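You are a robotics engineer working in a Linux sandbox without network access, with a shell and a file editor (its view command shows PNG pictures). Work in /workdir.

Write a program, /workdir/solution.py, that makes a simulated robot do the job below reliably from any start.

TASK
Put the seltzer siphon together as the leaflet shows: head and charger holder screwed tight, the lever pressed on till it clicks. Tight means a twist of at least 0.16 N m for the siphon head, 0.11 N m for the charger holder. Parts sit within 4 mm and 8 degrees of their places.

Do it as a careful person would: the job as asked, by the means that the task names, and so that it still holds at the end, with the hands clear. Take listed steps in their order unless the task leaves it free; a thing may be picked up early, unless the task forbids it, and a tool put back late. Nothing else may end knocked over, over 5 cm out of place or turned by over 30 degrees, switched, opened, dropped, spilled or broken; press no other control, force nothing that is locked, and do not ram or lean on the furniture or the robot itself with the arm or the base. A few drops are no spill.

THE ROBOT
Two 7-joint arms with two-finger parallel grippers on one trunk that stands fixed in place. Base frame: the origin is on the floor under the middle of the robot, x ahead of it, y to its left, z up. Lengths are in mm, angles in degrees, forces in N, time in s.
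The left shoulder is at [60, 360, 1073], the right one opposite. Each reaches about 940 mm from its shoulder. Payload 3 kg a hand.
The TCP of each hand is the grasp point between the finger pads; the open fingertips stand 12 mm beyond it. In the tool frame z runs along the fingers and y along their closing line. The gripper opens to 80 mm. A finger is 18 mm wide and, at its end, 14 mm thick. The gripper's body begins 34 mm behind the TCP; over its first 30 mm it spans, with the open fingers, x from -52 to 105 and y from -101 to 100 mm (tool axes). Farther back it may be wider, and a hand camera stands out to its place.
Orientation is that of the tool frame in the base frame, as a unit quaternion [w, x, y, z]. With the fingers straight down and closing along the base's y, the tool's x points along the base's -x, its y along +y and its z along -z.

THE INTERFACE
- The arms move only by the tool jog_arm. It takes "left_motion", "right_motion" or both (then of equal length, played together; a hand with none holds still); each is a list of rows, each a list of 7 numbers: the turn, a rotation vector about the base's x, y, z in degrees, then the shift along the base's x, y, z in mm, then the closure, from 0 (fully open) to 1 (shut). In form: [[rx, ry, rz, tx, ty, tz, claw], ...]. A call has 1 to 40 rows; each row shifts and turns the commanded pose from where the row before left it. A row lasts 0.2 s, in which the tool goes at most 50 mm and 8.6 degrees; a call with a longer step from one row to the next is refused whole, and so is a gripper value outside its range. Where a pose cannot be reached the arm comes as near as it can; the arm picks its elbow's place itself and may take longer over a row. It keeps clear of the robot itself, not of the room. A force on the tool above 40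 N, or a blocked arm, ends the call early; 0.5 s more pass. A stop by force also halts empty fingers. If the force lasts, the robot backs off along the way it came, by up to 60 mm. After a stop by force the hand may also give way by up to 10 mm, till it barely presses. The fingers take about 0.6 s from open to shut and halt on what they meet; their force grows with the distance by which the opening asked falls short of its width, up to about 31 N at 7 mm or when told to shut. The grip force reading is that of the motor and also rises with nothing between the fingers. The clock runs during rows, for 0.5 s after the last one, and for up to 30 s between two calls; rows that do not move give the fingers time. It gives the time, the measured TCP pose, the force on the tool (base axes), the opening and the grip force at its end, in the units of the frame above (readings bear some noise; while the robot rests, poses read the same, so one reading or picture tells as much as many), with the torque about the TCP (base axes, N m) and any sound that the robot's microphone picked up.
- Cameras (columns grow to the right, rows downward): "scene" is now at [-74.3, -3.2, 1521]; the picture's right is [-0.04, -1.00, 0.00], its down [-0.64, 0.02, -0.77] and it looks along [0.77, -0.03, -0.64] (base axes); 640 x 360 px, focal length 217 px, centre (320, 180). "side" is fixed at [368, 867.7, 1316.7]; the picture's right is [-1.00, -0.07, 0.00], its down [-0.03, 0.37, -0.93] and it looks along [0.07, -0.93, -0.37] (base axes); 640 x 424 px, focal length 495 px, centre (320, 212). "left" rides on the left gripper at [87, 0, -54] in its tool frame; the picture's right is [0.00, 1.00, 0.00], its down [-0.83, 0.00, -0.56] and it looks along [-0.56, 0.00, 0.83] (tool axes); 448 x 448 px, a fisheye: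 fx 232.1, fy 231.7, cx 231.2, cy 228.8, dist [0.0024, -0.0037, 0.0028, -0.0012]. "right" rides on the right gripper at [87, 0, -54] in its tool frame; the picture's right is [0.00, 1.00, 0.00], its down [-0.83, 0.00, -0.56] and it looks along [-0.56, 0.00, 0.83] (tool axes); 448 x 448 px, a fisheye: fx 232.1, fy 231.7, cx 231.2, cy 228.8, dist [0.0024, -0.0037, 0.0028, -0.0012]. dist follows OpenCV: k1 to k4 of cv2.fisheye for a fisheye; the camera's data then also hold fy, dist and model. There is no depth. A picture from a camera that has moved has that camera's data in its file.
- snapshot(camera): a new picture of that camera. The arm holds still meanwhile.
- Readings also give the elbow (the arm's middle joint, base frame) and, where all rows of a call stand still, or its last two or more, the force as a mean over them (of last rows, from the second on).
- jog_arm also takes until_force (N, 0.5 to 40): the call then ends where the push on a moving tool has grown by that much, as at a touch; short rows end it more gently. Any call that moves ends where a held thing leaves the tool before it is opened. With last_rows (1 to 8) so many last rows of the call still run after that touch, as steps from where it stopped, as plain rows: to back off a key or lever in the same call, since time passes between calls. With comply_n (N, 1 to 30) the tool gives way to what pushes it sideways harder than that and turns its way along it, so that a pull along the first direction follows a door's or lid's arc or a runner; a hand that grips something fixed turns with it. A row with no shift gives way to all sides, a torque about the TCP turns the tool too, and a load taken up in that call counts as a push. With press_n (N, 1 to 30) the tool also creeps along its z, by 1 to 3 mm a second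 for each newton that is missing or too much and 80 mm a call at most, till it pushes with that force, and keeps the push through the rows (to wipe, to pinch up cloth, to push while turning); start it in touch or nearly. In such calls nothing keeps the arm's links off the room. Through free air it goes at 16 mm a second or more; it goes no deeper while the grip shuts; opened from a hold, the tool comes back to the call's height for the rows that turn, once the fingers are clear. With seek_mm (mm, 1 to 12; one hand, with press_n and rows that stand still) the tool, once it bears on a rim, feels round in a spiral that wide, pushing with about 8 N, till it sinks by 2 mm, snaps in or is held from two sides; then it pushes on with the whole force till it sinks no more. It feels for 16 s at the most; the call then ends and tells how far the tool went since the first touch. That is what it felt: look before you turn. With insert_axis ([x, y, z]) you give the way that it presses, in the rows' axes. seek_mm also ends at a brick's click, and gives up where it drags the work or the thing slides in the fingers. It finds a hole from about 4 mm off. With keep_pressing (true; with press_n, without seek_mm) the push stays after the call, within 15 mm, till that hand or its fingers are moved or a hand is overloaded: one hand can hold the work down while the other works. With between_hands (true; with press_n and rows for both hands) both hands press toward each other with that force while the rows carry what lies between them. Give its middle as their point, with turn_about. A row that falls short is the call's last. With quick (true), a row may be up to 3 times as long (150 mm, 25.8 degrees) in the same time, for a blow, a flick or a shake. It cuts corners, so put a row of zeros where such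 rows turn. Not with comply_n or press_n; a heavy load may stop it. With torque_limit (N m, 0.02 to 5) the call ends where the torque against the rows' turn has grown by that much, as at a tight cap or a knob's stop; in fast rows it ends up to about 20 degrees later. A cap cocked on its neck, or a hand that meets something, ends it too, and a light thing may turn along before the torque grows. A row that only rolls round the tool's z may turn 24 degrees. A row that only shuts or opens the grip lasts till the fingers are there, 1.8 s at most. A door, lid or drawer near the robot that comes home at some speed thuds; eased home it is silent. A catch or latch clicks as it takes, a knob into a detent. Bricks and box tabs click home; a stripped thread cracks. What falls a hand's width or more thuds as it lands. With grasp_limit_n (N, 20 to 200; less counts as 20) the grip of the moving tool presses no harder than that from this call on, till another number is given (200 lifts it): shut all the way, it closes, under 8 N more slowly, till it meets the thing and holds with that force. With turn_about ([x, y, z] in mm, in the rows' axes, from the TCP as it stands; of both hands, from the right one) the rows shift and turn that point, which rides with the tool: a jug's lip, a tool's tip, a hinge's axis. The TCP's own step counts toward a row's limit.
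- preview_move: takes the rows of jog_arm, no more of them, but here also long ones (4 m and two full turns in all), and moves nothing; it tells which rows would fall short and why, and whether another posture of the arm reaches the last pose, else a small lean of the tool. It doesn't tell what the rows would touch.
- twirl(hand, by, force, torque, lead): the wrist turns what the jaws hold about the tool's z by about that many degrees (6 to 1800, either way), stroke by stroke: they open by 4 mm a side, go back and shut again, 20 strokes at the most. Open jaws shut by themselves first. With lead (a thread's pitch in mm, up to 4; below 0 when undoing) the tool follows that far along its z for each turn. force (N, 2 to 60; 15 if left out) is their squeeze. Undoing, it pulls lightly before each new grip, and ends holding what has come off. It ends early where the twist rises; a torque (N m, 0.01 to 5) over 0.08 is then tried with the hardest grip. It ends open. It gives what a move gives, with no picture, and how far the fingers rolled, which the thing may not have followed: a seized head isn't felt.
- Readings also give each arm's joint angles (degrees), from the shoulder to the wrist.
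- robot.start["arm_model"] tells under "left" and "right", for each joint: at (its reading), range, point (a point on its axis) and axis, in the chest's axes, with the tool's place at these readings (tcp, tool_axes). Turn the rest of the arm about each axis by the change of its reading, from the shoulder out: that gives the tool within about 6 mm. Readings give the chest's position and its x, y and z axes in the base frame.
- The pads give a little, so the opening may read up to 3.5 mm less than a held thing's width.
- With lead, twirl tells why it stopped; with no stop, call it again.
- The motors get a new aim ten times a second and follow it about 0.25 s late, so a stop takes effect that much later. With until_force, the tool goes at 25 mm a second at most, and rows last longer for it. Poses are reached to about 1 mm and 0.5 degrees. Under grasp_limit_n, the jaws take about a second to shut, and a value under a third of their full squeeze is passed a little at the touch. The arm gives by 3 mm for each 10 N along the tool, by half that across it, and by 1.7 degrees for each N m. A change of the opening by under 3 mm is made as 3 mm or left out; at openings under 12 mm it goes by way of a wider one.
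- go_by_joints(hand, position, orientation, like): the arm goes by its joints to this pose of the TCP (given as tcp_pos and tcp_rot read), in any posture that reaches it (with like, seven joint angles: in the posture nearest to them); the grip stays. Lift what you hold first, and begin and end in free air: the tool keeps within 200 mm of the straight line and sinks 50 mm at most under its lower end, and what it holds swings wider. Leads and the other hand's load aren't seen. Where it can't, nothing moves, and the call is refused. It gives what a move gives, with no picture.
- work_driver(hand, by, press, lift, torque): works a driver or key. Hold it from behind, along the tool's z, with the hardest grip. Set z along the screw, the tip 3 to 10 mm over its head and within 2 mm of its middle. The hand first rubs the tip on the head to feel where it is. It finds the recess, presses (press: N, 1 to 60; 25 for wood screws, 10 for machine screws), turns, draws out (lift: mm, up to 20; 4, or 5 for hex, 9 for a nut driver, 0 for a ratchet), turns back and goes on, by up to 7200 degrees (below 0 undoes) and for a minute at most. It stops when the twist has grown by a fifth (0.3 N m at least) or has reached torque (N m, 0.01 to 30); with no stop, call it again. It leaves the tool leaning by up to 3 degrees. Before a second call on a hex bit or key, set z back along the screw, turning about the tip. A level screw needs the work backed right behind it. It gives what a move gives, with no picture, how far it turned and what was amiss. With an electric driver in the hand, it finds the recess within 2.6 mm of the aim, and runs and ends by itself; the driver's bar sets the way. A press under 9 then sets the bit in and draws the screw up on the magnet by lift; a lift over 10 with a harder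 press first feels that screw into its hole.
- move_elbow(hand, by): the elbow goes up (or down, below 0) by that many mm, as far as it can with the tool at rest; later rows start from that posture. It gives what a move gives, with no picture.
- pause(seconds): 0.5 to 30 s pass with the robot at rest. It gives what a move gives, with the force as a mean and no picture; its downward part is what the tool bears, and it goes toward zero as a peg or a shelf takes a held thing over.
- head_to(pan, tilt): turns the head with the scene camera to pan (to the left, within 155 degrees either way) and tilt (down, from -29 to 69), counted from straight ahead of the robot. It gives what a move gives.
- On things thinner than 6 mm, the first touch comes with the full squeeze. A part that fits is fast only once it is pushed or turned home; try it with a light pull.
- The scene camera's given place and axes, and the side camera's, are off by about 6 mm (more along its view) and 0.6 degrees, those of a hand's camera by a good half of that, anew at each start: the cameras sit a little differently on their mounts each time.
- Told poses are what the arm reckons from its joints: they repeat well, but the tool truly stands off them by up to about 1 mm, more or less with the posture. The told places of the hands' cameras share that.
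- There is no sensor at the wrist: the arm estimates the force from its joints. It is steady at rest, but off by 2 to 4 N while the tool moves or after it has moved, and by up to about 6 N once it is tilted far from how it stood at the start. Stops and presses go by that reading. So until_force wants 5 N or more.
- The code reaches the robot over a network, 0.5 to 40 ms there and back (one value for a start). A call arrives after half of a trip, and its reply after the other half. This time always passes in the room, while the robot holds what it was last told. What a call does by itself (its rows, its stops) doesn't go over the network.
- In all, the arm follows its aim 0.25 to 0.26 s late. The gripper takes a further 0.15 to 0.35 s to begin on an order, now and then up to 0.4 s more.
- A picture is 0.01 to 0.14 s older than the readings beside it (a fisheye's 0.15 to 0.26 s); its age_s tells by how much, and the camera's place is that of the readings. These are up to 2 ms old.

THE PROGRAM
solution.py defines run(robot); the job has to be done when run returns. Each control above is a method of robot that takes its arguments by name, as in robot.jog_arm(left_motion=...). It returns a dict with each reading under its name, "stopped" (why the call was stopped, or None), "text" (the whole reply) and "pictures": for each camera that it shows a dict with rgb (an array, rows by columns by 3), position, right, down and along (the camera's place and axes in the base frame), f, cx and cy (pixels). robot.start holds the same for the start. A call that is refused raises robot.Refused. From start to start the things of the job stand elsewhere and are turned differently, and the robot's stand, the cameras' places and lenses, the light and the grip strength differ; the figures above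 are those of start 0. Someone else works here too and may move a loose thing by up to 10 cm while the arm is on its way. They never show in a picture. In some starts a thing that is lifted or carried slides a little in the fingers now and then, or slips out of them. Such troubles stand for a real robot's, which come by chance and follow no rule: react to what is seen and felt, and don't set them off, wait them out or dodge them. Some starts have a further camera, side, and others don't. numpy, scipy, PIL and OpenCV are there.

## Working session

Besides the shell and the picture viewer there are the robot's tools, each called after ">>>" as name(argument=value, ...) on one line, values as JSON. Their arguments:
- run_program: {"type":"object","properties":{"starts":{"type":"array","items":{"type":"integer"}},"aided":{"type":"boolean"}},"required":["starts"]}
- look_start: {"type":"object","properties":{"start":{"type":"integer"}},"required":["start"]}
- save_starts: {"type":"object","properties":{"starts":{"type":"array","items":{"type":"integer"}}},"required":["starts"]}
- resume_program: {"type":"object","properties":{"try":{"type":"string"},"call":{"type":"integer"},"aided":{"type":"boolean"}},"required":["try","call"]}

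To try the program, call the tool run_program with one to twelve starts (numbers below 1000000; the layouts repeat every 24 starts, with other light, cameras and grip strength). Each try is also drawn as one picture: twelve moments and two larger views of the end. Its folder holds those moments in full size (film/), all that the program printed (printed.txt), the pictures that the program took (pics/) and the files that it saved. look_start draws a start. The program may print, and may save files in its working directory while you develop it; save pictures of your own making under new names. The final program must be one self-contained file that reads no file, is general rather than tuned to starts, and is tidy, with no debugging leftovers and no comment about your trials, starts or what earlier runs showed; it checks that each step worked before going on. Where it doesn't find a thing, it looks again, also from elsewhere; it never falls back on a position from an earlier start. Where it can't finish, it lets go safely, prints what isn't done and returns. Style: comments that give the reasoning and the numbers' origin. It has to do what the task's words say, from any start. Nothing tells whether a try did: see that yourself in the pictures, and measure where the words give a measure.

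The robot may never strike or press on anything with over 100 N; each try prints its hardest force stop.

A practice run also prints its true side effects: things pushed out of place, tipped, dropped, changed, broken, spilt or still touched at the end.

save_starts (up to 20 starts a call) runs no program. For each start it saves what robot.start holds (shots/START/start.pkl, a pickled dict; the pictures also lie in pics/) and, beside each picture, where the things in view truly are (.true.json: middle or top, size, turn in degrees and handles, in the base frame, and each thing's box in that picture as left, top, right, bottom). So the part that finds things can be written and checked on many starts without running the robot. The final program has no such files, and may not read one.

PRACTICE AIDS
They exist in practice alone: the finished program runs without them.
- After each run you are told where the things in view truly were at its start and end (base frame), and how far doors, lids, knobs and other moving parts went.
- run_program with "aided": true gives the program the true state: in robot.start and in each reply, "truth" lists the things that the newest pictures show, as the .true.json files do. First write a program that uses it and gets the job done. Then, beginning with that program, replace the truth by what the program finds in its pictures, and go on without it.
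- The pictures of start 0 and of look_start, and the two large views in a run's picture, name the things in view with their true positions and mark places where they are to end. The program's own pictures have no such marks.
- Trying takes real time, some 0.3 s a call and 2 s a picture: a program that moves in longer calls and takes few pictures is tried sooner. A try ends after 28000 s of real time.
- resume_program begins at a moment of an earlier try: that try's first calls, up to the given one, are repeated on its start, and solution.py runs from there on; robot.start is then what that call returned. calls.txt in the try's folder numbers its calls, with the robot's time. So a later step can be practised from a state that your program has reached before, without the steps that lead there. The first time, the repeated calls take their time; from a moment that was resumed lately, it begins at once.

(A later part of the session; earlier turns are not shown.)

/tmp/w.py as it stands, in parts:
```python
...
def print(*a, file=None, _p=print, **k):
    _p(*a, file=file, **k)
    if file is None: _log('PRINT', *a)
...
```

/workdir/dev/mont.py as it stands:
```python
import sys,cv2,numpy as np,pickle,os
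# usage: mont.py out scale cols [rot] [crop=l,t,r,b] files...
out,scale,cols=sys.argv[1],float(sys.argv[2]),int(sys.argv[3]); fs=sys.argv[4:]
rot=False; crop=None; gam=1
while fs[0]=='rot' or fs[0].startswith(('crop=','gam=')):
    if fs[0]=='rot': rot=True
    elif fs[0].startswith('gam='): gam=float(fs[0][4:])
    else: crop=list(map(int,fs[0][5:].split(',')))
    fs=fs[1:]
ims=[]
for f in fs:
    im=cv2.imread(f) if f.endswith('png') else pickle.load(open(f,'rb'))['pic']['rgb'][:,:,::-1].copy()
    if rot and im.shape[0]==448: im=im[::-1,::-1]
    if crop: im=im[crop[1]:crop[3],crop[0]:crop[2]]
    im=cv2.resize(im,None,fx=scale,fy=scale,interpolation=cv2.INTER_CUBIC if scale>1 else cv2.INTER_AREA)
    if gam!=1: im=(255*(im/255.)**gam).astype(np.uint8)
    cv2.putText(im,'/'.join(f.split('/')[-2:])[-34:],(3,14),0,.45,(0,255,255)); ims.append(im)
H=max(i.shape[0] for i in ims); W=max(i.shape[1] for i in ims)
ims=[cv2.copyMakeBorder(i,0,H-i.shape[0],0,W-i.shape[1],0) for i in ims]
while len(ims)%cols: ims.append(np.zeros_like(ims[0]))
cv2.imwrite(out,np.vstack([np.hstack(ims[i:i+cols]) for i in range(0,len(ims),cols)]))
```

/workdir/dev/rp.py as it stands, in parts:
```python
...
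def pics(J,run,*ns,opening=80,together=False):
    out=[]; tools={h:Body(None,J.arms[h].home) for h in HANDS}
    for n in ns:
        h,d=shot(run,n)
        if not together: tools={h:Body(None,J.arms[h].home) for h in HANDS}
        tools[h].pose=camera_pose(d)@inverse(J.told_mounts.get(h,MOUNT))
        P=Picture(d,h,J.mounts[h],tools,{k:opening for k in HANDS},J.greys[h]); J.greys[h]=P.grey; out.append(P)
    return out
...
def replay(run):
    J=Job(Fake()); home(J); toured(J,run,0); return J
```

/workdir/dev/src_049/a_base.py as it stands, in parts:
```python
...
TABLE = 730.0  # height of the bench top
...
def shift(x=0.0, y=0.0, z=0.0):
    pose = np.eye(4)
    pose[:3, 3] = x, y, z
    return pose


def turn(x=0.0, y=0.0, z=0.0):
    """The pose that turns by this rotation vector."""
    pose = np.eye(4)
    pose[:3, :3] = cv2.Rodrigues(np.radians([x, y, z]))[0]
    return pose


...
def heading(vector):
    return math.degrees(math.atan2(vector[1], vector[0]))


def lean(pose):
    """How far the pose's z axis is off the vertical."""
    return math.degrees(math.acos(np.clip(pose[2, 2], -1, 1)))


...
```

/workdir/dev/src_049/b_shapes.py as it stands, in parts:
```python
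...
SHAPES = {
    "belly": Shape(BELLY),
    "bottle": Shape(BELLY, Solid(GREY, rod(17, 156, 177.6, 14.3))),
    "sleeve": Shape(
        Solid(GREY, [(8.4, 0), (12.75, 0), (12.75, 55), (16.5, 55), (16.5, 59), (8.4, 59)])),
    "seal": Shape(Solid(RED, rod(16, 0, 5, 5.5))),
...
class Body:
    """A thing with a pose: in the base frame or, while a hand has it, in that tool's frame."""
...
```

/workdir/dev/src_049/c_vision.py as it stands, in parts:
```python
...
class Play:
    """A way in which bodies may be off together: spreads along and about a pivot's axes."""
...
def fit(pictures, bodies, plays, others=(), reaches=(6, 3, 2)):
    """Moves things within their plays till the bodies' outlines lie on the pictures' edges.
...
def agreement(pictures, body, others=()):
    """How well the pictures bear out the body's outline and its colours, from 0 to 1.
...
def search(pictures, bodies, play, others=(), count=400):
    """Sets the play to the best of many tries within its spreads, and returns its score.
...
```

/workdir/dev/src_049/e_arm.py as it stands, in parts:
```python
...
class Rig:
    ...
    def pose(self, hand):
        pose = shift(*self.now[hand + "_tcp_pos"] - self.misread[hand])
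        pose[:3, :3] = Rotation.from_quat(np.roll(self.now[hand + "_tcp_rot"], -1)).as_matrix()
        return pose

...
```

```bash
cd /workdir && cat src/f_bench.py; cat src/c_vision.py
```

```text
# ---------------------------------------------------------------------------- knowing the bench

# Where each hand looks from (x, y) and the yaws of its pictures. Several yaws at one place
# tell how the camera sits on the hand.
STATIONS = {"left": [((690, 150), (75, 0, -100)), ((730, 0), (-160,))],
            "right": [((690, -330), (-75, 0, 100)), ((740, -170), (160,))]}
LOOKOUT = 1050.0  # the fingers then pass 45 mm over the finished siphon
LANDMARKS = ("bottle", "rack", "seal")  # plain to find even with a camera that is off
LOOSE = ("tube", "sleeve", "head", "holder", "charger", "lever")  # each masks the later ones
EXPECTED = 0.1  # what is added to a thing's agreement at a place where it is expected


class Bench(Rig):
    """Finds the things and keeps track of them."""

    def __init__(self, robot):
        super().__init__(robot)
        self.built, self.calibrated = ["bottle"], False
        self.grasps = {}  # each tool's pose in the frame of its part, as it took that
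        self.clutter = np.empty((0, 3))  # the strangers from before any part could stray
        self.refuted = []  # parts as they were expected where a close look didn't show them
        self.scores = {}  # how well the last survey bore each thing out

    @property
    def siphon(self):
        return [self.things[name] for name in self.built if name in self.things]

    def tour(self, aside):
        """Pictures of the whole bench by the empty hands, a list for each station."""
        stations = []
        for hand in HANDS:
            if not self.held(hand):
                self.park(OTHER[hand])
                self.grip(hand, 80)
                for point, yaws in STATIONS[hand]:
                    stations.append([])
                    for yaw in yaws:
                        self.travel(hand, tool_pose((*np.add(point, aside), LOOKOUT), yaw), rest=2)
                        stations[-1] += self.look(hand)
                self.park(hand)
        return stations

    def survey(self, wanted):
        """Finds all things anew. While a wanted one is missing it looks again from elsewhere."""
        for aside in ((0, 0), (-80, -130), (-40, 130)):
            stations = self.tour(aside)
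            pictures = sum(stations, [])
            if not self.calibrated:
                self.find_mounts(pictures)
            whole = len(stations) == 4  # one hand alone doesn't see all of the bench
            missing = [name for name in LANDMARKS if not self.spot(name, pictures, whole)]
            self.adjust(stations, LANDMARKS)
            missing += [name for name in LOOSE if not self.spot(name, pictures, whole)]
            self.calibrated = True
            if whole:
                self.edge = front_edge(pictures)
                self.strangers = strangers(pictures, self.standing(), self.edge)
            if not (missing or len(self.clutter)):
                self.clutter = self.strangers
            if not set(missing) & {"bottle", *wanted}:
                break
        return missing

    def find_mounts(self, pictures):
        """A camera sits off its told place, mostly along its view. The fingers show how far."""
        for hand, mount in self.mounts.items():
            own = [picture for picture in pictures if picture.hand == hand]
            # The error of the tool's reading doesn't turn with the hand, so it averages out.
            mount.pose = self.told_mounts[hand] = np.mean(
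                [inverse(each.tools[hand].pose) @ camera_pose(each.data) for each in own], 0)
            for picture in own:
                self.steady(picture)
            search(own, lambda picture: picture.fingers[picture.hand],
                   Play([mount], [10, 10, 14, 0, 0, 0], mount.pose), count=4000)
            fit(own, [], [Play([mount], [3, 3, 6, 0.1, 0.1, 0.1], mount.pose)])

    def adjust(self, stations, names):
        """Fits these things to all pictures at once, and at first the cameras' mounts too."""
        bodies = [self.things[name] for name in names if self.things.get(name) in self.standing()
                  and name not in self.built[1:]]
        plays = [Play(self.siphon if body in self.siphon else [body], [3, 3, 0, 0, 0, 2])
                 for body in bodies]
        plays += [Play([picture.tools[picture.hand] for picture in station],
                       [0.5, 0.5, 0.5, 0.05, 0.05, 0.05]) for station in stations]
        if not self.calibrated:
            plays += [Play([mount], [3, 3, 3, 0.4, 0.4, 0.4]) for mount in self.mounts.values()]
        fit(sum(stations, []), bodies, plays, self.standing())

    def on_siphon(self, name):
        """Whether a part is known to be up on the bottle, rightly seated or not."""
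        body = self.things.get(name)
        if name == "bottle" or body not in self.standing() or "bottle" not in self.things:
            return False
        top = carried(body.pose, body.shape.top) - self.things["bottle"].pose[:3, 3]
        return length(top[:2]) < 50 and top[2] > 170

    def match(self, name, pictures):
        """Looks for a thing where it was or belongs, then lying anywhere, then propped up."""
        old = self.things.get(name)
        others = self.standing(old, *map(self.things.get, IN_RACK if name == "rack" else ()))
        if name == "bottle" and old is not None:
            name = "belly"  # the neck may be covered by now

        def best_of(poses):
            return max([NO_MATCH, *(settled(name, pose, pictures, others) for pose in poses)],
                       key=SCORE)

        poses = [] if old is None or self.refutals(old) else [old.pose]
        if "rack" in self.things:
            poses += [self.things["rack"].pose @ place for place in IN_RACK.get(name, ())]
        body, score = best_of(poses)
        best = (body, score + EXPECTED) if score > FOUND else NO_MATCH
        if score < LIKELY:
            # At first a part is as it was laid out, since nothing can have fallen yet.
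            rests = (SET_UP.get(name, []) + RESTS[name])[:None if self.calibrated else 1]
            best = max(best, find(name, rests, pictures, others, self.clutter), key=SCORE)
        usual = 0.9 if name == "seal" else LIKELY  # red shows so well that a near miss gets 0.8
        if SCORE(best) < usual and self.calibrated:
            rests = ON_RACK.get(name, []) + PROPPED.get(name, [])
            odd = find(name, rests, pictures, others, self.clutter, propped)
            if name == "tube" and "seal" in self.built:
                odd = max(odd, best_of(self.things["bottle"].pose @ HANGING), key=SCORE)
            best = odd if SCORE(odd) > max(LIKELY, SCORE(best) + 0.05) else best
        body, score = best
        # A weak match doesn't count where it has turned out to be something else before.
        return best if score > LIKELY or score > FOUND and not self.refutals(body) else NO_MATCH

    def refutals(self, body):
        """How often a close look has failed to show the thing at about this place."""
        return sum(length(old.middle - body.middle) < 12
                   for old in self.refuted if old.shape is body.shape)

    def spot(self, name, pictures, forget):
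        """Notes where a thing is. Tells whether that's known well enough without another look."""
        old = self.things.get(name)
        if name in self.built[1:] or self.on_siphon(name) or old is not None and old.hand:
            self.scores[name] = 1.0
            return True
        body, self.scores[name] = self.match(name, pictures)
        if name == "bottle" and old is not None:
            if body is not None:
                self.siphon_moved(body.pose[:3, 3] - old.pose[:3, 3], pictures)
        elif body is not None:
            self.things[name] = body
            if name == "seal" and abs(body.pose[2] - SET_UP[name][0][2]).max() < 0.1:
                self.things["peg"] = Body(SHAPES["peg"], body.pose @ inverse(SEAL_ON_PEG))
        elif forget:
            self.things.pop(name, None)
        return self.scores[name] > FOUND + EXPECTED

    def siphon_moved(self, by, pictures):
        """The bottle is round, so only a head on it can tell whether it has been turned too."""
        bodies = [self.things[name] for name in ("bottle", *filter(self.on_siphon, self.things))]
        for body in bodies:
            body.pose = shift(*by) @ body.pose
        if "head" in self.built:
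            head = self.things["head"]
            yaw = turn_between(head.pose, turned_head(head.pose, pictures, self.standing(head)))[2]
            Play(bodies, [0, 0, 0, 0, 0, 1]).set(yaw)

    def refit(self, name, hand):
        """A thing's pose in a close picture by this hand, if it is still there."""
        old, pictures = self.things[name], self.look(hand)
        body, score = settled(name, old.pose, pictures, self.standing(old))
        if name == "lever" and score < LIKELY:  # from afar its sides are hard to tell apart
            other, better = max((settled(name, pose, pictures, self.standing(old))
                                 for pose in rolled_over(body)), key=SCORE)
            if better > max(LIKELY, score + EXPECTED):
                body, score = other, better
            if length(turn_between(old.pose, body.pose)) > 45:
                self.things[name] = body
                raise Trouble("the lever lies on another side than it seemed to")
        if score >= STILL_THERE:
            return body.pose
        if name in self.built[1:]:
            return old.pose  # the other hand has the bottle; it only shows badly against the floor
        self.refuted.append(Body(old.shape, old.pose))
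        raise Gone(f"the {name} isn't where it was")

    def confirm(self, name, hand):
        """Takes a thing to be where this hand sees it, which makes up for that arm's own error."""
        change = self.refit(name, hand) @ inverse(self.things[name].pose)
        for body in self.siphon if name in self.built else [self.things[name]]:
            body.pose = change @ body.pose

    def watch(self, hand, point, drop=0.0):
        """Brings this hand's camera to see the point from the side, across the other's view.

        It leaves room for the other hand to come down by drop.
        """
        theirs = self.pose(OTHER[hand])
        across = heading(point - (theirs @ self.mounts[OTHER[hand]].pose)[:3, 3])
        gripper = placed_balls(shift(z=-40) @ theirs, hand_balls(0)[10:])  # it will come lower
        off_axis = point - self.things["bottle"].pose[:3, 3]
        dark = any((body.shape.stuff == BLACK).all() for body in self.held(OTHER[hand]))
        tools, costs = [], []
        for yaw, away, up, tilt in itertools.product(
                -SIDE[hand] * np.arange(-20, 150, 20), (260, 330), (50, 110, 170), (25, 45)):
            ahead = turn(z=yaw)[:3, 0]
            eye = point - away * ahead + up * UP
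            tools.append(tool_pose(eye, yaw, tilt) @ shift(*-self.mounts[hand].pose[:3, 3]))
            hidden = (ramp(gaps(gripper, np.linspace(point, eye, 30)), 12, -6)
                      + ramp(off_axis @ ahead, 0.4 * SOCKET, SOCKET))
            # Edges show best against the bench; the room behind may be as dark as a part.
            behind = point + (point - eye) * (point[2] - TABLE) / up
            on_bench = self.edge + 30 < behind[0] < 1000 and abs(behind[1]) < 600
            costs.append(away / 50 + up / 300 + 3 * math.cos(math.radians(yaw - across)) ** 2
                         + 3 * hidden - (2.5 if dark else 1.2) * on_bench)
        costs = costs + jostling(placed_balls(np.array(tools), hand_balls(80)),
                                 self.balls(OTHER[hand]) - (0, 0, drop, 0))
        self.closure[hand] = 0.0
        self.travel_to_best(hand, tools, costs + self.rate(hand, tools, 80))

    def sight(self, hand, body=None):
        """Fits the siphon, and a part that the hand holds over it, to a picture by each hand.

        The result is true for the working arm: the watching one is taken to be the one that
        is off. Returns the pictures.
        """
        pictures = self.look(hand, OTHER[hand])
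        siphon, others = self.siphon, list(self.things.values())
        watcher = Play([pictures[1].tools[OTHER[hand]]], [1.5, 1.5, 1.5, 0.2, 0.2, 0.2])
        search(pictures, lambda _: siphon, Play(siphon, [4, 4, 0, 0, 0, 0]), others)
        fit(pictures, siphon, [Play(siphon, [3, 3, 0, 0, 0, 3]), watcher], others, (4, 2, 2))
        if agreement(pictures, self.things["bottle"], others) < FOUND:
            raise Trouble("the bottle isn't where it was")
        if body is not None and self.follow_slide(pictures, body) < STILL_THERE:
            raise Trouble("the part can't be made out in the fingers")
        return pictures

    def follow_slide(self, pictures, body):
        """Fits a part in the hand to the pictures, and returns their agreement.

        Between the pads a part can slide and swing, but not shift from one to the other.
        Its weight draws it along its own axis. A slide across that is believed only if the
        side view bears it out, since the hand's own camera can hardly tell it.
        """
        others, best, most = self.standing(), body.pose, 0.0
        grasp = self.grasps[body.hand]
        starts = [(0, body.pose), (0, inverse(grasp))]
        starts += [(1, turn(y=swing) @ inverse(grasp)) for swing in (0, 9, -9, 20, -20, 35, -35)]
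        for slack, pose in starts:
            guess = Body(body.shape, pose, body.hand)
            pivot = turn(y=math.degrees(math.atan2(pose[0, 2], pose[2, 2])))
            if slack:
                search(pictures, lambda _, guess=guess: [guess],
                       Play([guess], [9, 0, 16, 0, 6, 0], pivot), others, 3000)
            fit(pictures, [guess], [Play([guess], [1.2, 0.3, 2, 0.3, 1.5, 2], pivot)], others,
                (4, 2, 2))
            across = length((inverse(guess.pose) - grasp)[:2, 3])
            doubt = ramp(across, 1, 6) * ramp(agreement(pictures[1:], guess, others), SURE, FOUND)
            score = agreement(pictures, guess, others) - 0.05 * slack - 0.2 * doubt
            if score > most:
                best, most = guess.pose, score
            if slack and most > SURE:
                break
        body.pose = best
        return most

# ---------------------------------------------------------------------------- pictures

# Brightness, red against green and yellow against blue, from R, G and B.
TONES = np.array([[0.3, 0.59, 0.11], [1, -1, 0], [0.5, 0.5, -1]], np.float32)
# The way in which each stuff differs from what is usually around it: in those tones, or in
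# how yellow it is for its brightness. That tells the outline of brass from its highlights.
CONTRAST = np.array([[0, 0, 0, 0], [-1, 0, 0, 0], [-0.2, -0.3, -0.9, 0], [0, 1, 0.2, 0],
                     [0, 0, 0, 0.5], [0.2, 0.3, 1, 0]], np.float32)


def ramp(value, low, high):
    return np.clip((value - low) / (high - low), 0, 1)


def likeness(tones, stuff):
    """How much colours (with the bench at brightness 1 and neutral) look like a stuff, 0 to 1."""
    light = tones[..., 0]
    red, yellow = tones[..., 1] / (light + 0.15), tones[..., 2] / (light + 0.15)
    plain = ramp(np.hypot(red, yellow), 0.4, 0.22)
    if stuff == BLUE:
        return ramp(-yellow, 0.25, 0.5)
    if stuff == RED:
        return ramp(red - 0.6 * np.maximum(yellow, 0), 0.15, 0.35)
    if stuff in (BRASS, WOOD):
        return ramp(yellow, 0.15, 0.35) * ramp(red - yellow, 0.1, -0.05)
    return ramp(light, 0.9, 0.65) * plain if stuff == BLACK else plain


def read_at(image, pixels, outside=0.0):
    flat = pixels.reshape(-1, 2).astype(np.float32)
    padded = np.resize(flat, (len(flat) // 1024 + 1, 1024, 2))  # remap takes no long rows
    values = cv2.remap(image, padded, None, cv2.INTER_LINEAR, borderValue=outside)
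    return values.reshape(-1, *image.shape[2:])[:len(flat)].reshape(
        pixels.shape[:-1] + image.shape[2:])


def camera_pose(data):
    pose = shift(*data["position"])
    pose[:3, :3] = Rotation.from_matrix(
        np.c_[data["right"], data["down"], data["along"]]).as_matrix()
    return pose


class Picture:
    """A hand camera's picture, with the poses that both tools had when it was taken."""

    def __init__(self, data, hand, mount, tools, openings, grey):
        self.data, self.hand, self.mount, self.tools = data, hand, mount, tools
        self.fingers = {name: [Body(FINGER, turn(z=way) @ shift(x=openings[name] / 2), name)
                               for way in (90, -90)] for name in HANDS}
        self.grippers = [body for name in HANDS
                         for body in self.fingers[name] + [Body(PALM, np.eye(4), name)]]
        rgb = np.asarray(data["rgb"], np.float32)
        # The bench is grey and fills most of its plane: it gives exposure and white balance.
        # Seen more flatly than 20 degrees it mirrors the room; then the last grey has to do.
        bench = np.mgrid[560:920:12, -600:500:12, TABLE:TABLE + 1].reshape(3, -1).T
        bench = bench[unit(self.camera[:3, 3] - bench)[:, 2] > 0.34]
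        bench = bench[self.shows(bench, self.grippers)]
        self.grey = np.median(read_at(rgb, self.project(bench)), 0) if len(bench) > 200 else grey
        self.tones = rgb / np.maximum(self.grey, 8, dtype=np.float32) @ TONES.T
        self.slopes = {}

    @property
    def camera(self):
        return self.tools[self.hand].pose @ self.mount.pose

    def pose_of(self, body):
        return body.pose if body.hand is None else self.tools[body.hand].pose @ body.pose

    def project(self, points):
        data, local = self.data, carried(inverse(self.camera), points)
        off = np.hypot(local[..., 0], local[..., 1]) + 1e-9
        angle = np.arctan2(off, local[..., 2])
        bent = angle * np.polyval([*data["dist"][::-1], 1], np.minimum(angle, 1.3) ** 2)
        return (local[..., :2] * (bent / off)[..., None] * (data["f"], data["fy"])
                + (data["cx"], data["cy"]))

    def shows(self, points, bodies=()):
        """Which points lie inside the picture and are not hidden by one of the bodies."""
        pixels = self.project(points)
        rows, columns = self.data["rgb"].shape[:2]
        seen = ((pixels > 4) & (pixels < (columns - 5, rows - 5))).all(1)
        # The fisheye's image circle ends 1.1 rad off its axis.
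        seen &= length(pixels - (self.data["cx"], self.data["cy"])) < 1.06 * self.data["f"]
        for body in bodies:
            undo = inverse(self.pose_of(body))
            seen[seen] = ~body.shape.hides(carried(undo, points[seen]),
                                           carried(undo, self.camera[:3, 3]))
        return seen

    def clear(self, bodies=()):
        """An image that is 1 where the camera looks past the grippers and these bodies."""
        image = np.zeros(self.tones.shape[:2], np.float32)
        cv2.circle(image, (round(self.data["cx"]), round(self.data["cy"])),
                   round(1.06 * self.data["f"]), 1, -1)
        for body in [*self.grippers, *bodies]:
            for solid in body.shape.solids:
                points = carried(self.pose_of(body), solid.samples[::7, 0])
                pixels = self.project(points)[unit(points - self.camera[:3, 3])
                                              @ self.camera[:3, 2] > 0.1]
                if len(pixels):
                    cv2.fillConvexPoly(image, cv2.convexHull(pixels.astype(np.int32)), 0)
        return cv2.erode(image, np.ones((7, 7)))

    def slope(self, blur):
        if blur not in self.slopes:
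            soft = cv2.GaussianBlur(self.tones, (0, 0), blur)
            soft = np.dstack([soft, soft[..., 2] / (soft[..., 0] + 0.15)])
            gain = 1.25 * math.hypot(blur, 1.0)  # so that a step gives about its own height
            self.slopes[blur] = [cv2.Sobel(soft, -1, 1 - way, way, ksize=1) * gain
                                 for way in (0, 1)]
        return self.slopes[blur]


class Outline:
    """The edges of a body that a picture should show."""

    def __init__(self, picture, body, others=(), most=400):
        self.picture, self.body = picture, body
        shape, pose = body.shape, picture.pose_of(body)
        sight = unit(carried(inverse(pose), picture.camera[:3, 3]) - shape.points)
        facing = np.einsum("nkj,nj->nk", shape.samples[:, 2:], sight)
        border = (facing[:, 0] * facing[:, 1] < 0) & ~shape.in_bore
        self.blockers = [*picture.grippers, body, *(other for other in others if other is not body)]
        self.face = np.flatnonzero((facing.min(1) > 0.45) & ~shape.sharp)
        chosen = np.flatnonzero(border | (shape.sharp & (facing.max(1) > 0)))[:most]
        chosen = chosen[picture.shows(carried(pose, shape.points[chosen]), self.blockers)]
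        self.points = carried(pose, shape.points[chosen])
        self.pixels = picture.project(self.points)
        # flow[n, j] is how far sample n moves in the picture for 1 mm along base axis j.
        self.flow = (picture.project(self.points[:, None] + 0.1 * np.eye(3))
                     - self.pixels[:, None]) * 10
        tangent, one, two = np.einsum("nkj,njp->knp", shape.samples[chosen, 1:] @ pose[:3, :3].T,
                                      self.flow)
        self.normal = unit(tangent[:, ::-1] * (1, -1))
        self.normal *= np.where((self.normal * (one + two)).sum(1) < 0, -1, 1)[:, None]
        self.border, self.stuff = border[chosen], shape.stuff[chosen]
        # Samples closer together than 2 px share their evidence; creases are less sure.
        self.weight = np.minimum(length(tangent) * 1.2, 1) * np.where(self.border, 1, 0.6)
        # An edge may be off by a pixel or, from close by, by most of a millimetre.
        away = length(self.points - picture.camera[:3, 3])
        self.doubt = np.maximum(0.8 * picture.data["f"] / away, 1)

    def strength(self, pixels, blur):
        """How well the picture shows each sample's edge at pixels[..., n, :]."""
        across = sum(read_at(slope, pixels) * self.normal[:, way, None].astype(np.float32)
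                     for way, slope in enumerate(self.picture.slope(blur)))
        any_step = length(across * np.float32([1, 0.7, 0.7, 0]))
        right_step = np.maximum(-(across * CONTRAST[self.stuff]).sum(-1), 0)
        return np.where(self.border & (self.stuff != GREY),
                        np.minimum(any_step, 2 * right_step + 0.15 * any_step), any_step)

    def edges(self, reach):
        """The offsets (outward, in doubts) and clearness (0 to 1) of the edges near each sample."""
        offsets = np.arange(-reach - 0.5, reach + 0.6, 0.5)
        probes = self.pixels + np.outer(offsets, self.doubt)[..., None] * self.normal
        profile = self.strength(probes, 0.7)
        before, peak, after = profile[:-2], profile[1:-1], profile[2:]
        is_peak = (peak > before) & (peak >= after)
        nudge = 0.25 * (after - before) / np.maximum(2 * peak - before - after, 1e-6)
        clearness = is_peak * peak ** 2 / (peak ** 2 + 0.1 ** 2 + (0.35 * peak.max(0)) ** 2)
        return offsets[1:-1, None] + nudge * is_peak, clearness

    def colours(self):
        """The likeness of the body's visible faces to their stuffs, and those stuffs."""
        face = self.face[:150]
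        points = carried(self.picture.pose_of(self.body), self.body.shape.points[face])
        seen = self.picture.shows(points, self.blockers)
        tones = read_at(self.picture.tones, self.picture.project(points[seen]))
        stuff = self.body.shape.stuff[face][seen]
        return np.choose(stuff, [likeness(tones, each) for each in range(6)]), stuff


class Play:
    """A way in which bodies may be off together: spreads along and about a pivot's axes."""

    def __init__(self, bodies, spread, pivot=None):
        self.bodies, self.spread = bodies, np.array(spread, float)
        self.pivot = Body(None, shift(*bodies[0].pose[:3, 3]) if pivot is None else pivot,
                          bodies[0].hand)
        self.first = [body.pose for body in bodies]

    def set(self, amounts):
        step = amounts * self.spread
        move = self.pivot.pose @ shift(*step[:3]) @ turn(*step[3:]) @ inverse(self.pivot.pose)
        for body, first in zip(self.bodies, self.first):
            body.pose = move @ first

    def flow(self, outline):
        """How far each sample moves in its picture for one spread of each of the six ways."""
        picture, body = outline.picture, outline.body
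        sign = (int(body in self.bodies or picture.tools.get(body.hand) in self.bodies)
                - int(picture.mount in self.bodies or picture.tools[picture.hand] in self.bodies))
        pivot = picture.pose_of(self.pivot)
        axes, arms = pivot[:3, :3].T, outline.points - pivot[:3, 3]
        moves = np.concatenate([np.broadcast_to(axes, (len(arms), 3, 3)),
                                np.radians(np.cross(axes, arms[:, None]))], 1)
        return sign * moves @ outline.flow * self.spread[:, None]


def fit(pictures, bodies, plays, others=(), reaches=(6, 3, 2)):
    """Moves things within their plays till the bodies' outlines lie on the pictures' edges.

    Each sample is drawn to the clear edges within reach (px), ever more to the nearest one.
    """
    amounts = np.zeros(6 * len(plays))
    for reach in reaches:
        outlines = [Outline(picture, body, [*bodies, *others])
                    for picture in pictures for body in bodies]
        outlines += [Outline(picture, finger) for picture in pictures
                     for finger in picture.fingers[picture.hand]
                     if any(picture.mount in play.bodies for play in plays)]
        outlines = [outline for outline in outlines if len(outline.points)]
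        if not outlines:
            return
        rates = np.vstack([np.hstack([np.einsum("nkp,np->nk", play.flow(outline), outline.normal)
                                      for play in plays]) / outline.doubt[:, None]
                           for outline in outlines])
        offsets, clearness = np.concatenate([outline.edges(reach) for outline in outlines], -1)
        weight = np.concatenate([outline.weight for outline in outlines])
        step = np.zeros_like(amounts)
        for width in np.geomspace(reach / 2, max(reach / 5, 0.6), 12):
            share = clearness * np.exp(-0.5 * ((offsets - rates @ step) / width) ** 2)
            total = share.sum(0) + 1e-9
            pull = rates.T * (weight * total / (total + 0.25))
            step = np.linalg.solve(pull @ rates + np.eye(len(step)),
                                   pull @ ((share * offsets).sum(0) / total) - amounts)
        amounts += step
        for play, own in zip(plays, amounts.reshape(-1, 6)):
            play.set(own)


def agreement(pictures, body, others=()):
    """How well the pictures bear out the body's outline and its colours, from 0 to 1.

    The outline has to show on all sides: one long edge of something else is not enough.
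    """
    found, due, likes, stuffs = np.zeros(6), np.zeros(6), [], []
    for picture in pictures:
        outline = Outline(picture, body, others)
        if len(outline.points):
            offsets, clearness = outline.edges(2)
            hit = (ramp(clearness, 0.15, 0.7) * ramp(abs(offsets), 1.8, 0.6)).max(0)
            weight = outline.weight * np.where(outline.border, 1, 0.2)
            outward = np.einsum("njp,np->jn", outline.flow, outline.normal)
            sector = np.floor(np.arctan2(outward[1], outward[0]) * 3 / np.pi).astype(int) % 6
            found += np.bincount(sector, weight * hit, 6)
            due += np.bincount(sector, weight, 6)
        like, stuff = outline.colours()
        likes, stuffs = np.r_[likes, like], np.r_[stuffs, stuff]
    if due.sum() < 8:
        return 0.0
    edges = np.average(np.sqrt(found / (due + 1e-9)), weights=np.sqrt(due)) ** 2
    shares = [likes[stuffs == each].mean() for each in set(stuffs) if (stuffs == each).sum() > 5]
    return edges * ramp(min(shares, default=0.0), 0.05, 0.5)


# Agreements: parts get 0.5 to 0.95, shadows and other things up to about 0.4, bare bench 0.2.
# A part that is taken to lie in a wrong way can still get 0.65.
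STILL_THERE, FOUND, LIKELY, SURE = 0.33, 0.42, 0.7, 0.78

# Evenly strewn points in a six-sided box (steps of square roots of primes never line up).
STREWN = (np.arange(4000)[:, None] * np.sqrt([2, 3, 5, 7, 11, 13]) + 0.5) % 1 * 2 - 1


def search(pictures, bodies, play, others=(), count=400):
    """Sets the play to the best of many tries within its spreads, and returns its score.

    This gets within reach of fit(). bodies(picture) lists what is looked for in a picture.
    """
    tries = STREWN[:count]
    scores, due = np.zeros(count), 5.0
    for picture in pictures:
        for body in bodies(picture):
            outline = Outline(picture, body, others, most=90)
            if len(outline.points):
                pixels = outline.pixels + np.tensordot(tries, play.flow(outline), (1, 1))
                strength = outline.strength(pixels, 1.5)
                weight = outline.weight * np.where(outline.border, 1, 0.5)
                scores += strength / (strength + 0.25) @ weight
                due += weight.sum()
    play.set(tries[scores.argmax()])
    return scores.max() / due
```

```bash
cd /workdir/runs/048_start179/pics && python3 /workdir/dev/mont.py /workdir/dev/v.png 1 4 gam=0.7 235_right.png 238_right.png 245_right.png 246_left.png 249_right.png 250_left.png 253_right.png 254_left.png 312_right.png 357_right.png 420_left.png 421_right.png; sed -n 195,226p ../calls.txt | tr '\n' ';'
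```

```text
195 367.6 s go_by_joints;196 369.1 s jog_arm;197 370.9 s jog_arm;198 374.3 s jog_arm;199 375.6 s go_by_joints;200 378.3 s jog_arm;201 378.4 s snapshot;202 379.1 s jog_arm;203 383.7 s jog_arm;204 383.7 s snapshot;205 384.4 s jog_arm;206 386.0 s jog_arm;207 386.9 s jog_arm;208 393.9 s jog_arm;209 397.9 s jog_arm;210 398.0 s snapshot;211 398.0 s snapshot;212 399.5 s jog_arm;213 401.4 s jog_arm;214 401.4 s snapshot;215 401.5 s snapshot;216 403.0 s jog_arm;217 405.3 s jog_arm;218 405.4 s snapshot;219 405.4 s snapshot;220 409.6 s jog_arm;221 411.1 s jog_arm;222 412.8 s jog_arm;223 414.0 s jog_arm;224 418.8 s jog_arm;225 420.3 s jog_arm;226 422.2 s jog_arm;
```

View /workdir/dev/v.png

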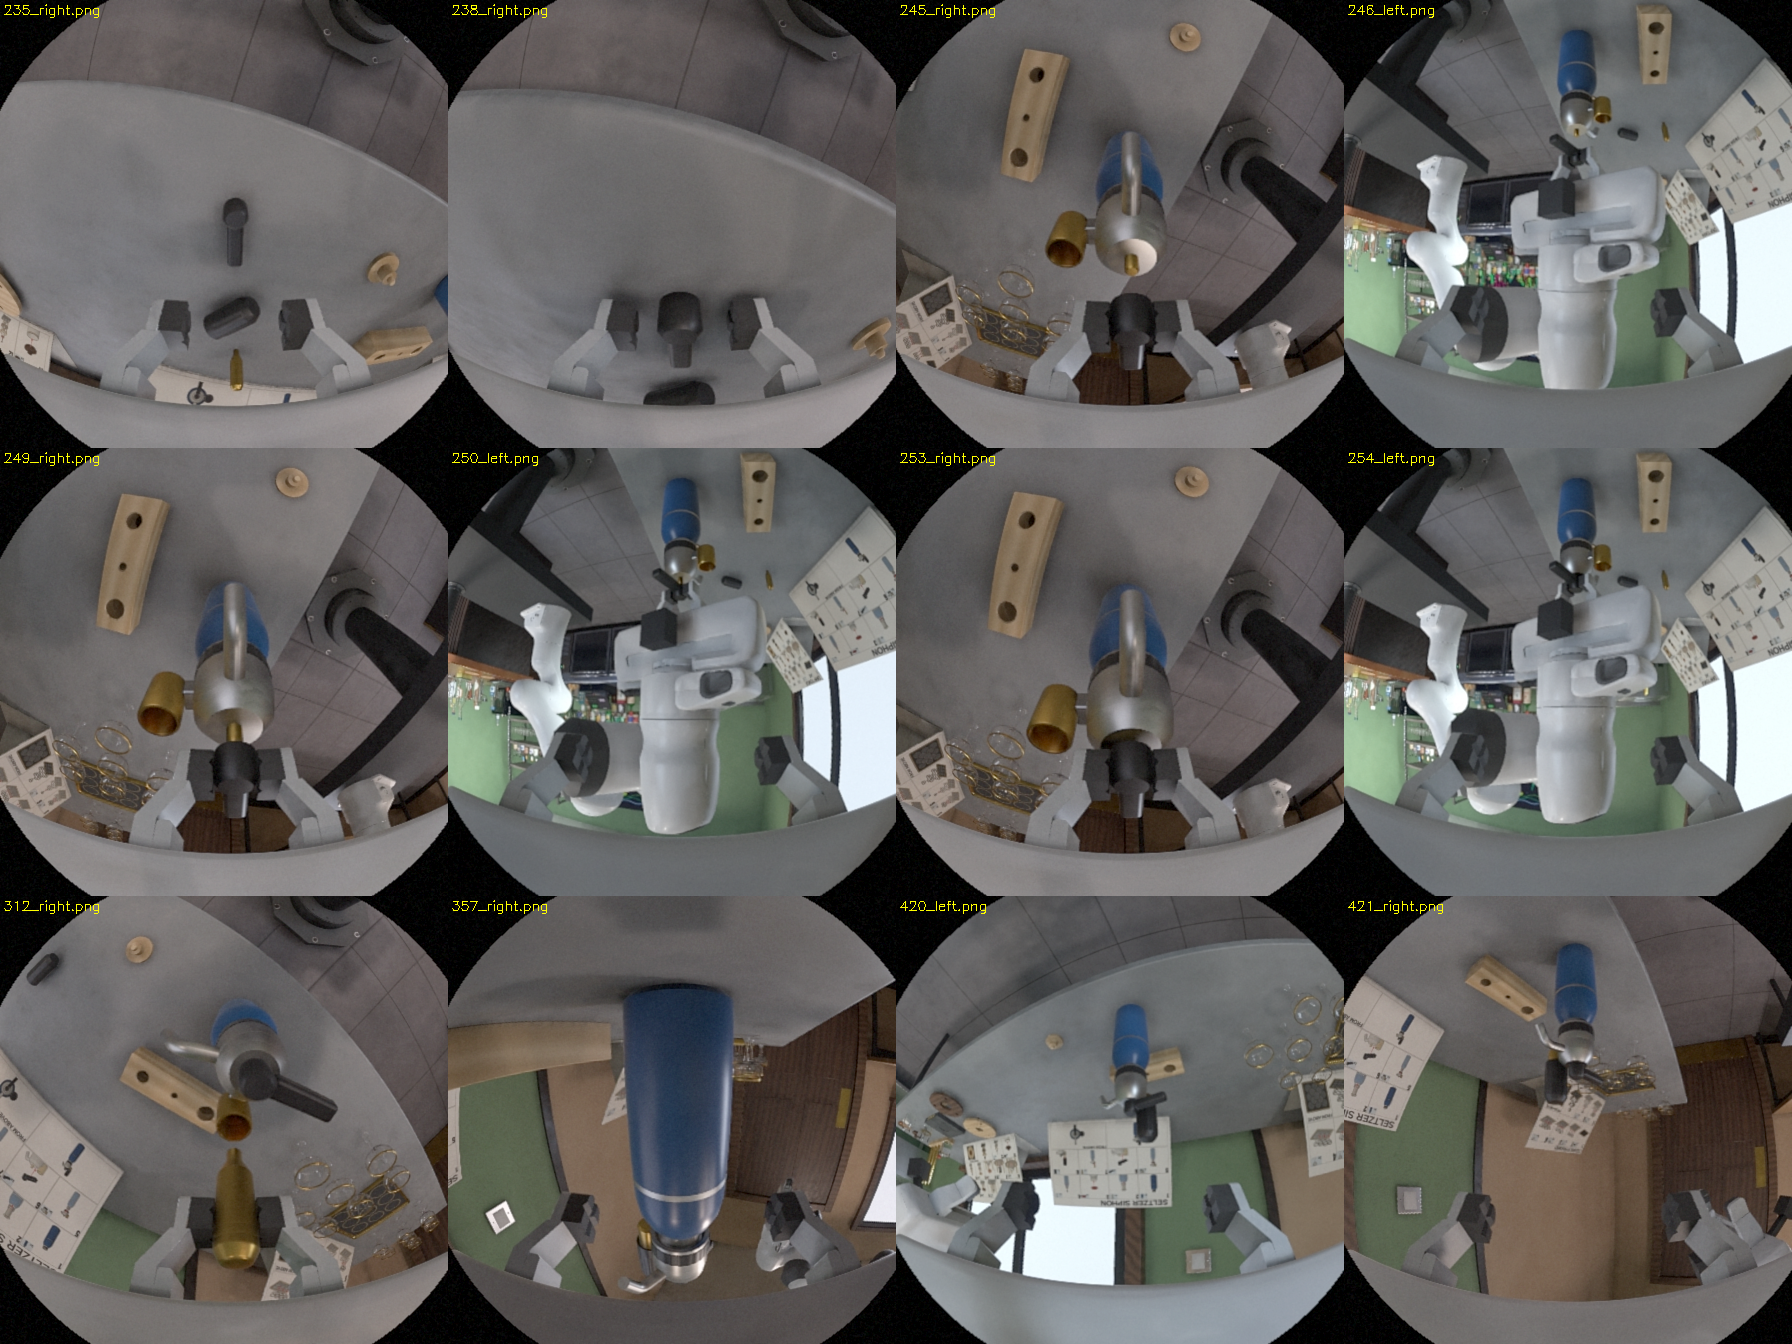

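```bash
cd /workdir/dev && cat state.py | head -40; cat > t62.py <<'EOF'
from rp import *
run='048s179'
J=replay(run)
b=Body(SHAPES['bottle'],shift(634,19,TABLE))
J.things['bottle']=b
for ns,op in [((249,250),18),((253,254),18),((266,),40),((280,282,284),80),((286,),80),((298,),80),((312,313),17),((316,317),17),((323,324),40),((338,339),31),((342,343),31),((346,347),31),((352,353),53),((364,),53),((376,),53),((387,),53),((399,),53),((420,421),80),((426,429,431),80),((433,),80),((449,450),80),((478,479),80)]:
    P=pics(J,run,*ns,opening=op,together=len(ns)==2)
    b.pose=shift(634,19,TABLE)
    h=Body(SHAPES['head'],shift(634,19,TABLE+166)@turn(z=-73))
    l=Body(SHAPES['lever'],h.pose@shift(z=54+{249:15,253:3}.get(ns[0],0))@turn(z=-3.5))
    S=[b,h,l]
    P=P[:1] if len(ns)==2 and ns[0]<400 else P
    search(P,lambda _:S,Play(S,[6,6,0,0,0,8]),S,3000)
    fit(P,[b,h],[Play(S,[3,3,1,0,0,5])],S,(4,2,2))
    search(P,lambda _:[l],Play([l],[1,1,1,0,0,12]),S,1500)
    fit(P,[l],[Play([l],[.5,.5,1,0,0,5])],S,(3,2))
    print(ns,'head',round(heading(h.pose[:3,0]),1),'lever',round(heading(l.pose[:3,0]),1),'rel',round(heading(l.pose[:3,0])-heading(h.pose[:3,0]),1),b.pose[:2,3].round(1),round(agreement(P,h,S),2),round(agreement(P,l,S),2))
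EOF
python3 t62.py
```

```text
# a Job in the state of a run at call c with things from look k (no robot)
from vt import *
import re,ast
def reading(run,c):
    d=sorted(glob.glob('/workdir/runs/'+run+'*'),key=len)[0]; last=None
    for l in open(d+'/reads.txt'):
        if int(l.split()[0])<=c: last=l
    r={}
    for h in HANDS:
        for k in ('tcp_pos','tcp_rot','joint angles','moment'): r[h+'_'+k]=ast.literal_eval(re.findall(h+'_'+k+r' (\[[^\]]*\])',last)[0])
        r[h+'_opening']=float(re.findall(h+r'_opening ([-\d.]+)',last)[0])
    return r
class Fake:
    class Refused(Exception): pass
    def __init__(s): s.start=pickle.load(open('/workdir/shots/0/start.pkl','rb'))
def state(run,k,c):
    run=run.replace('s','_start'); J=Job(Fake()); J.pics,J.things,d=loadk(run,k)
    J.now=reading(run,c); J.built=d['built']; J.edge=d['edge']; J.strangers=d['strangers'].astype(float); J.d=d
    J.closure={h:1-J.opening(h)/80 for h in HANDS}; J.look=lambda *h: J.pics
    for P in J.pics: J.mounts[P.hand]=P.mount
    return J
(249, 250) head -66.3 lever -74.1 rel -7.8 [633.2  18.7] 0.75 0.53
(253, 254) head -66.1 lever -70.8 rel -4.7 [632.9  19. ] 0.73 0.35
(266,) head -73.0 lever -76.5 rel -3.5 [634.  19.] 0.0 0.0
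(280, 282, 284) head -66.7 lever -75.2 rel -8.5 [633.8  17.5] 0.71 0.8
(286,) head -67.1 lever -73.9 rel -6.8 [631.8  17.8] 0.75 0.62
(298,) head -69.5 lever -73.0 rel -3.5 [632.2  20.6] 0.73 0.0
(312, 313) head -67.5 lever -74.6 rel -7.1 [633.4  19.2] 0.68 0.78
(316, 317) head -68.0 lever -74.7 rel -6.7 [633.5  19.2] 0.7 0.81
(323, 324) head -67.9 lever -74.9 rel -7.0 [633.4  19.2] 0.63 0.77
(338, 339) head -68.0 lever -74.3 rel -6.4 [633.5  19.5] 0.64 0.84
(342, 343) head -68.4 lever -74.5 rel -6.0 [633.5  19.8] 0.75 0.85
(346, 347) head -69.8 lever -74.5 rel -4.7 [633.6  19.8] 0.84 0.56
(352, 353) head -69.5 lever -75.7 rel -6.3 [634.5  19.5] 0.23 0.58
(364,) head -69.2 lever -75.5 rel -6.3 [635.1  16.8] 0.0 0.85
(376,) head -73.7 lever -76.1 rel -2.4 [634.6  17.2] 0.0 0.84
(387,) head -73.4 lever -76.2 rel -2.8 [634.5  17.1] 0.0 0.73
(399,) head -70.1 lever -76.3 rel -6.2 [634.8  17.1] 0.0 0.86
(420, 421) head -73.5 lever -78.0 rel -4.5 [633.   18.9] 0.1 0.59
(426, 429, 431) head -73.6 lever -80.3 rel -6.7 [634.2  17.8] 0.13 0.82
(433,) head -79.8 lever -79.3 rel 0.5 [632.   18.1] 0.05 0.48
(449, 450) head -73.4 lever -78.9 rel -5.4 [633.4  18.7] 0.13 0.62
(478, 479) head -73.2 lever -79.9 rel -6.7 [633.4  18.9] 0.13 0.58
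```

```bash
cd /workdir/dev && cat > t63.py <<'EOF'
from rp import *
run='048s179'
J=replay(run)
for n in (235,238,245,249,253):
    P=pics(J,run,n,opening=18)[0]
    T=P.tools['right'].pose
    print(n,T[:3,3].round(1),'x heading',round(heading(T[:3,0]),1),'y heading',round(heading(T[:3,1]),1),'lean',round(180-lean(T),1))
print(J.mounts['right'].pose.round(3), J.things['lever'].pose.round(2))
EOF
python3 t63.py; cd /workdir/runs/048_start179/pics && python3 /workdir/dev/mont.py /workdir/dev/v.png 2.5 4 gam=0.6 crop=130,110,310,400 238_right.png 245_right.png 249_right.png 253_right.png
```

```text
235 [ 608.2 -337.2  837.7] x heading -164.3 y heading 105.7 lean 0.3
238 [ 609.  -333.7  745.3] x heading -165.0 y heading 105.0 lean 0.3
245 [634.2  18.2 998.6] x heading -67.5 y heading -157.5 lean 0.3
249 [632.8  19.9 979.9] x heading -67.0 y heading -157.0 lean 0.4
253 [632.8  19.2 967.6] x heading -66.5 y heading -156.5 lean 0.4
[[  0.    -0.83  -0.56  84.8 ]
 [  1.    -0.     0.01  -2.15]
 [ -0.01  -0.56   0.83 -49.87]
 [  0.     0.     0.     1.  ]] [[  -0.96    0.27    0.    608.31]
 [  -0.27   -0.96    0.   -336.64]
 [   0.      0.      1.    730.  ]
 [   0.      0.      0.      1.  ]]
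```

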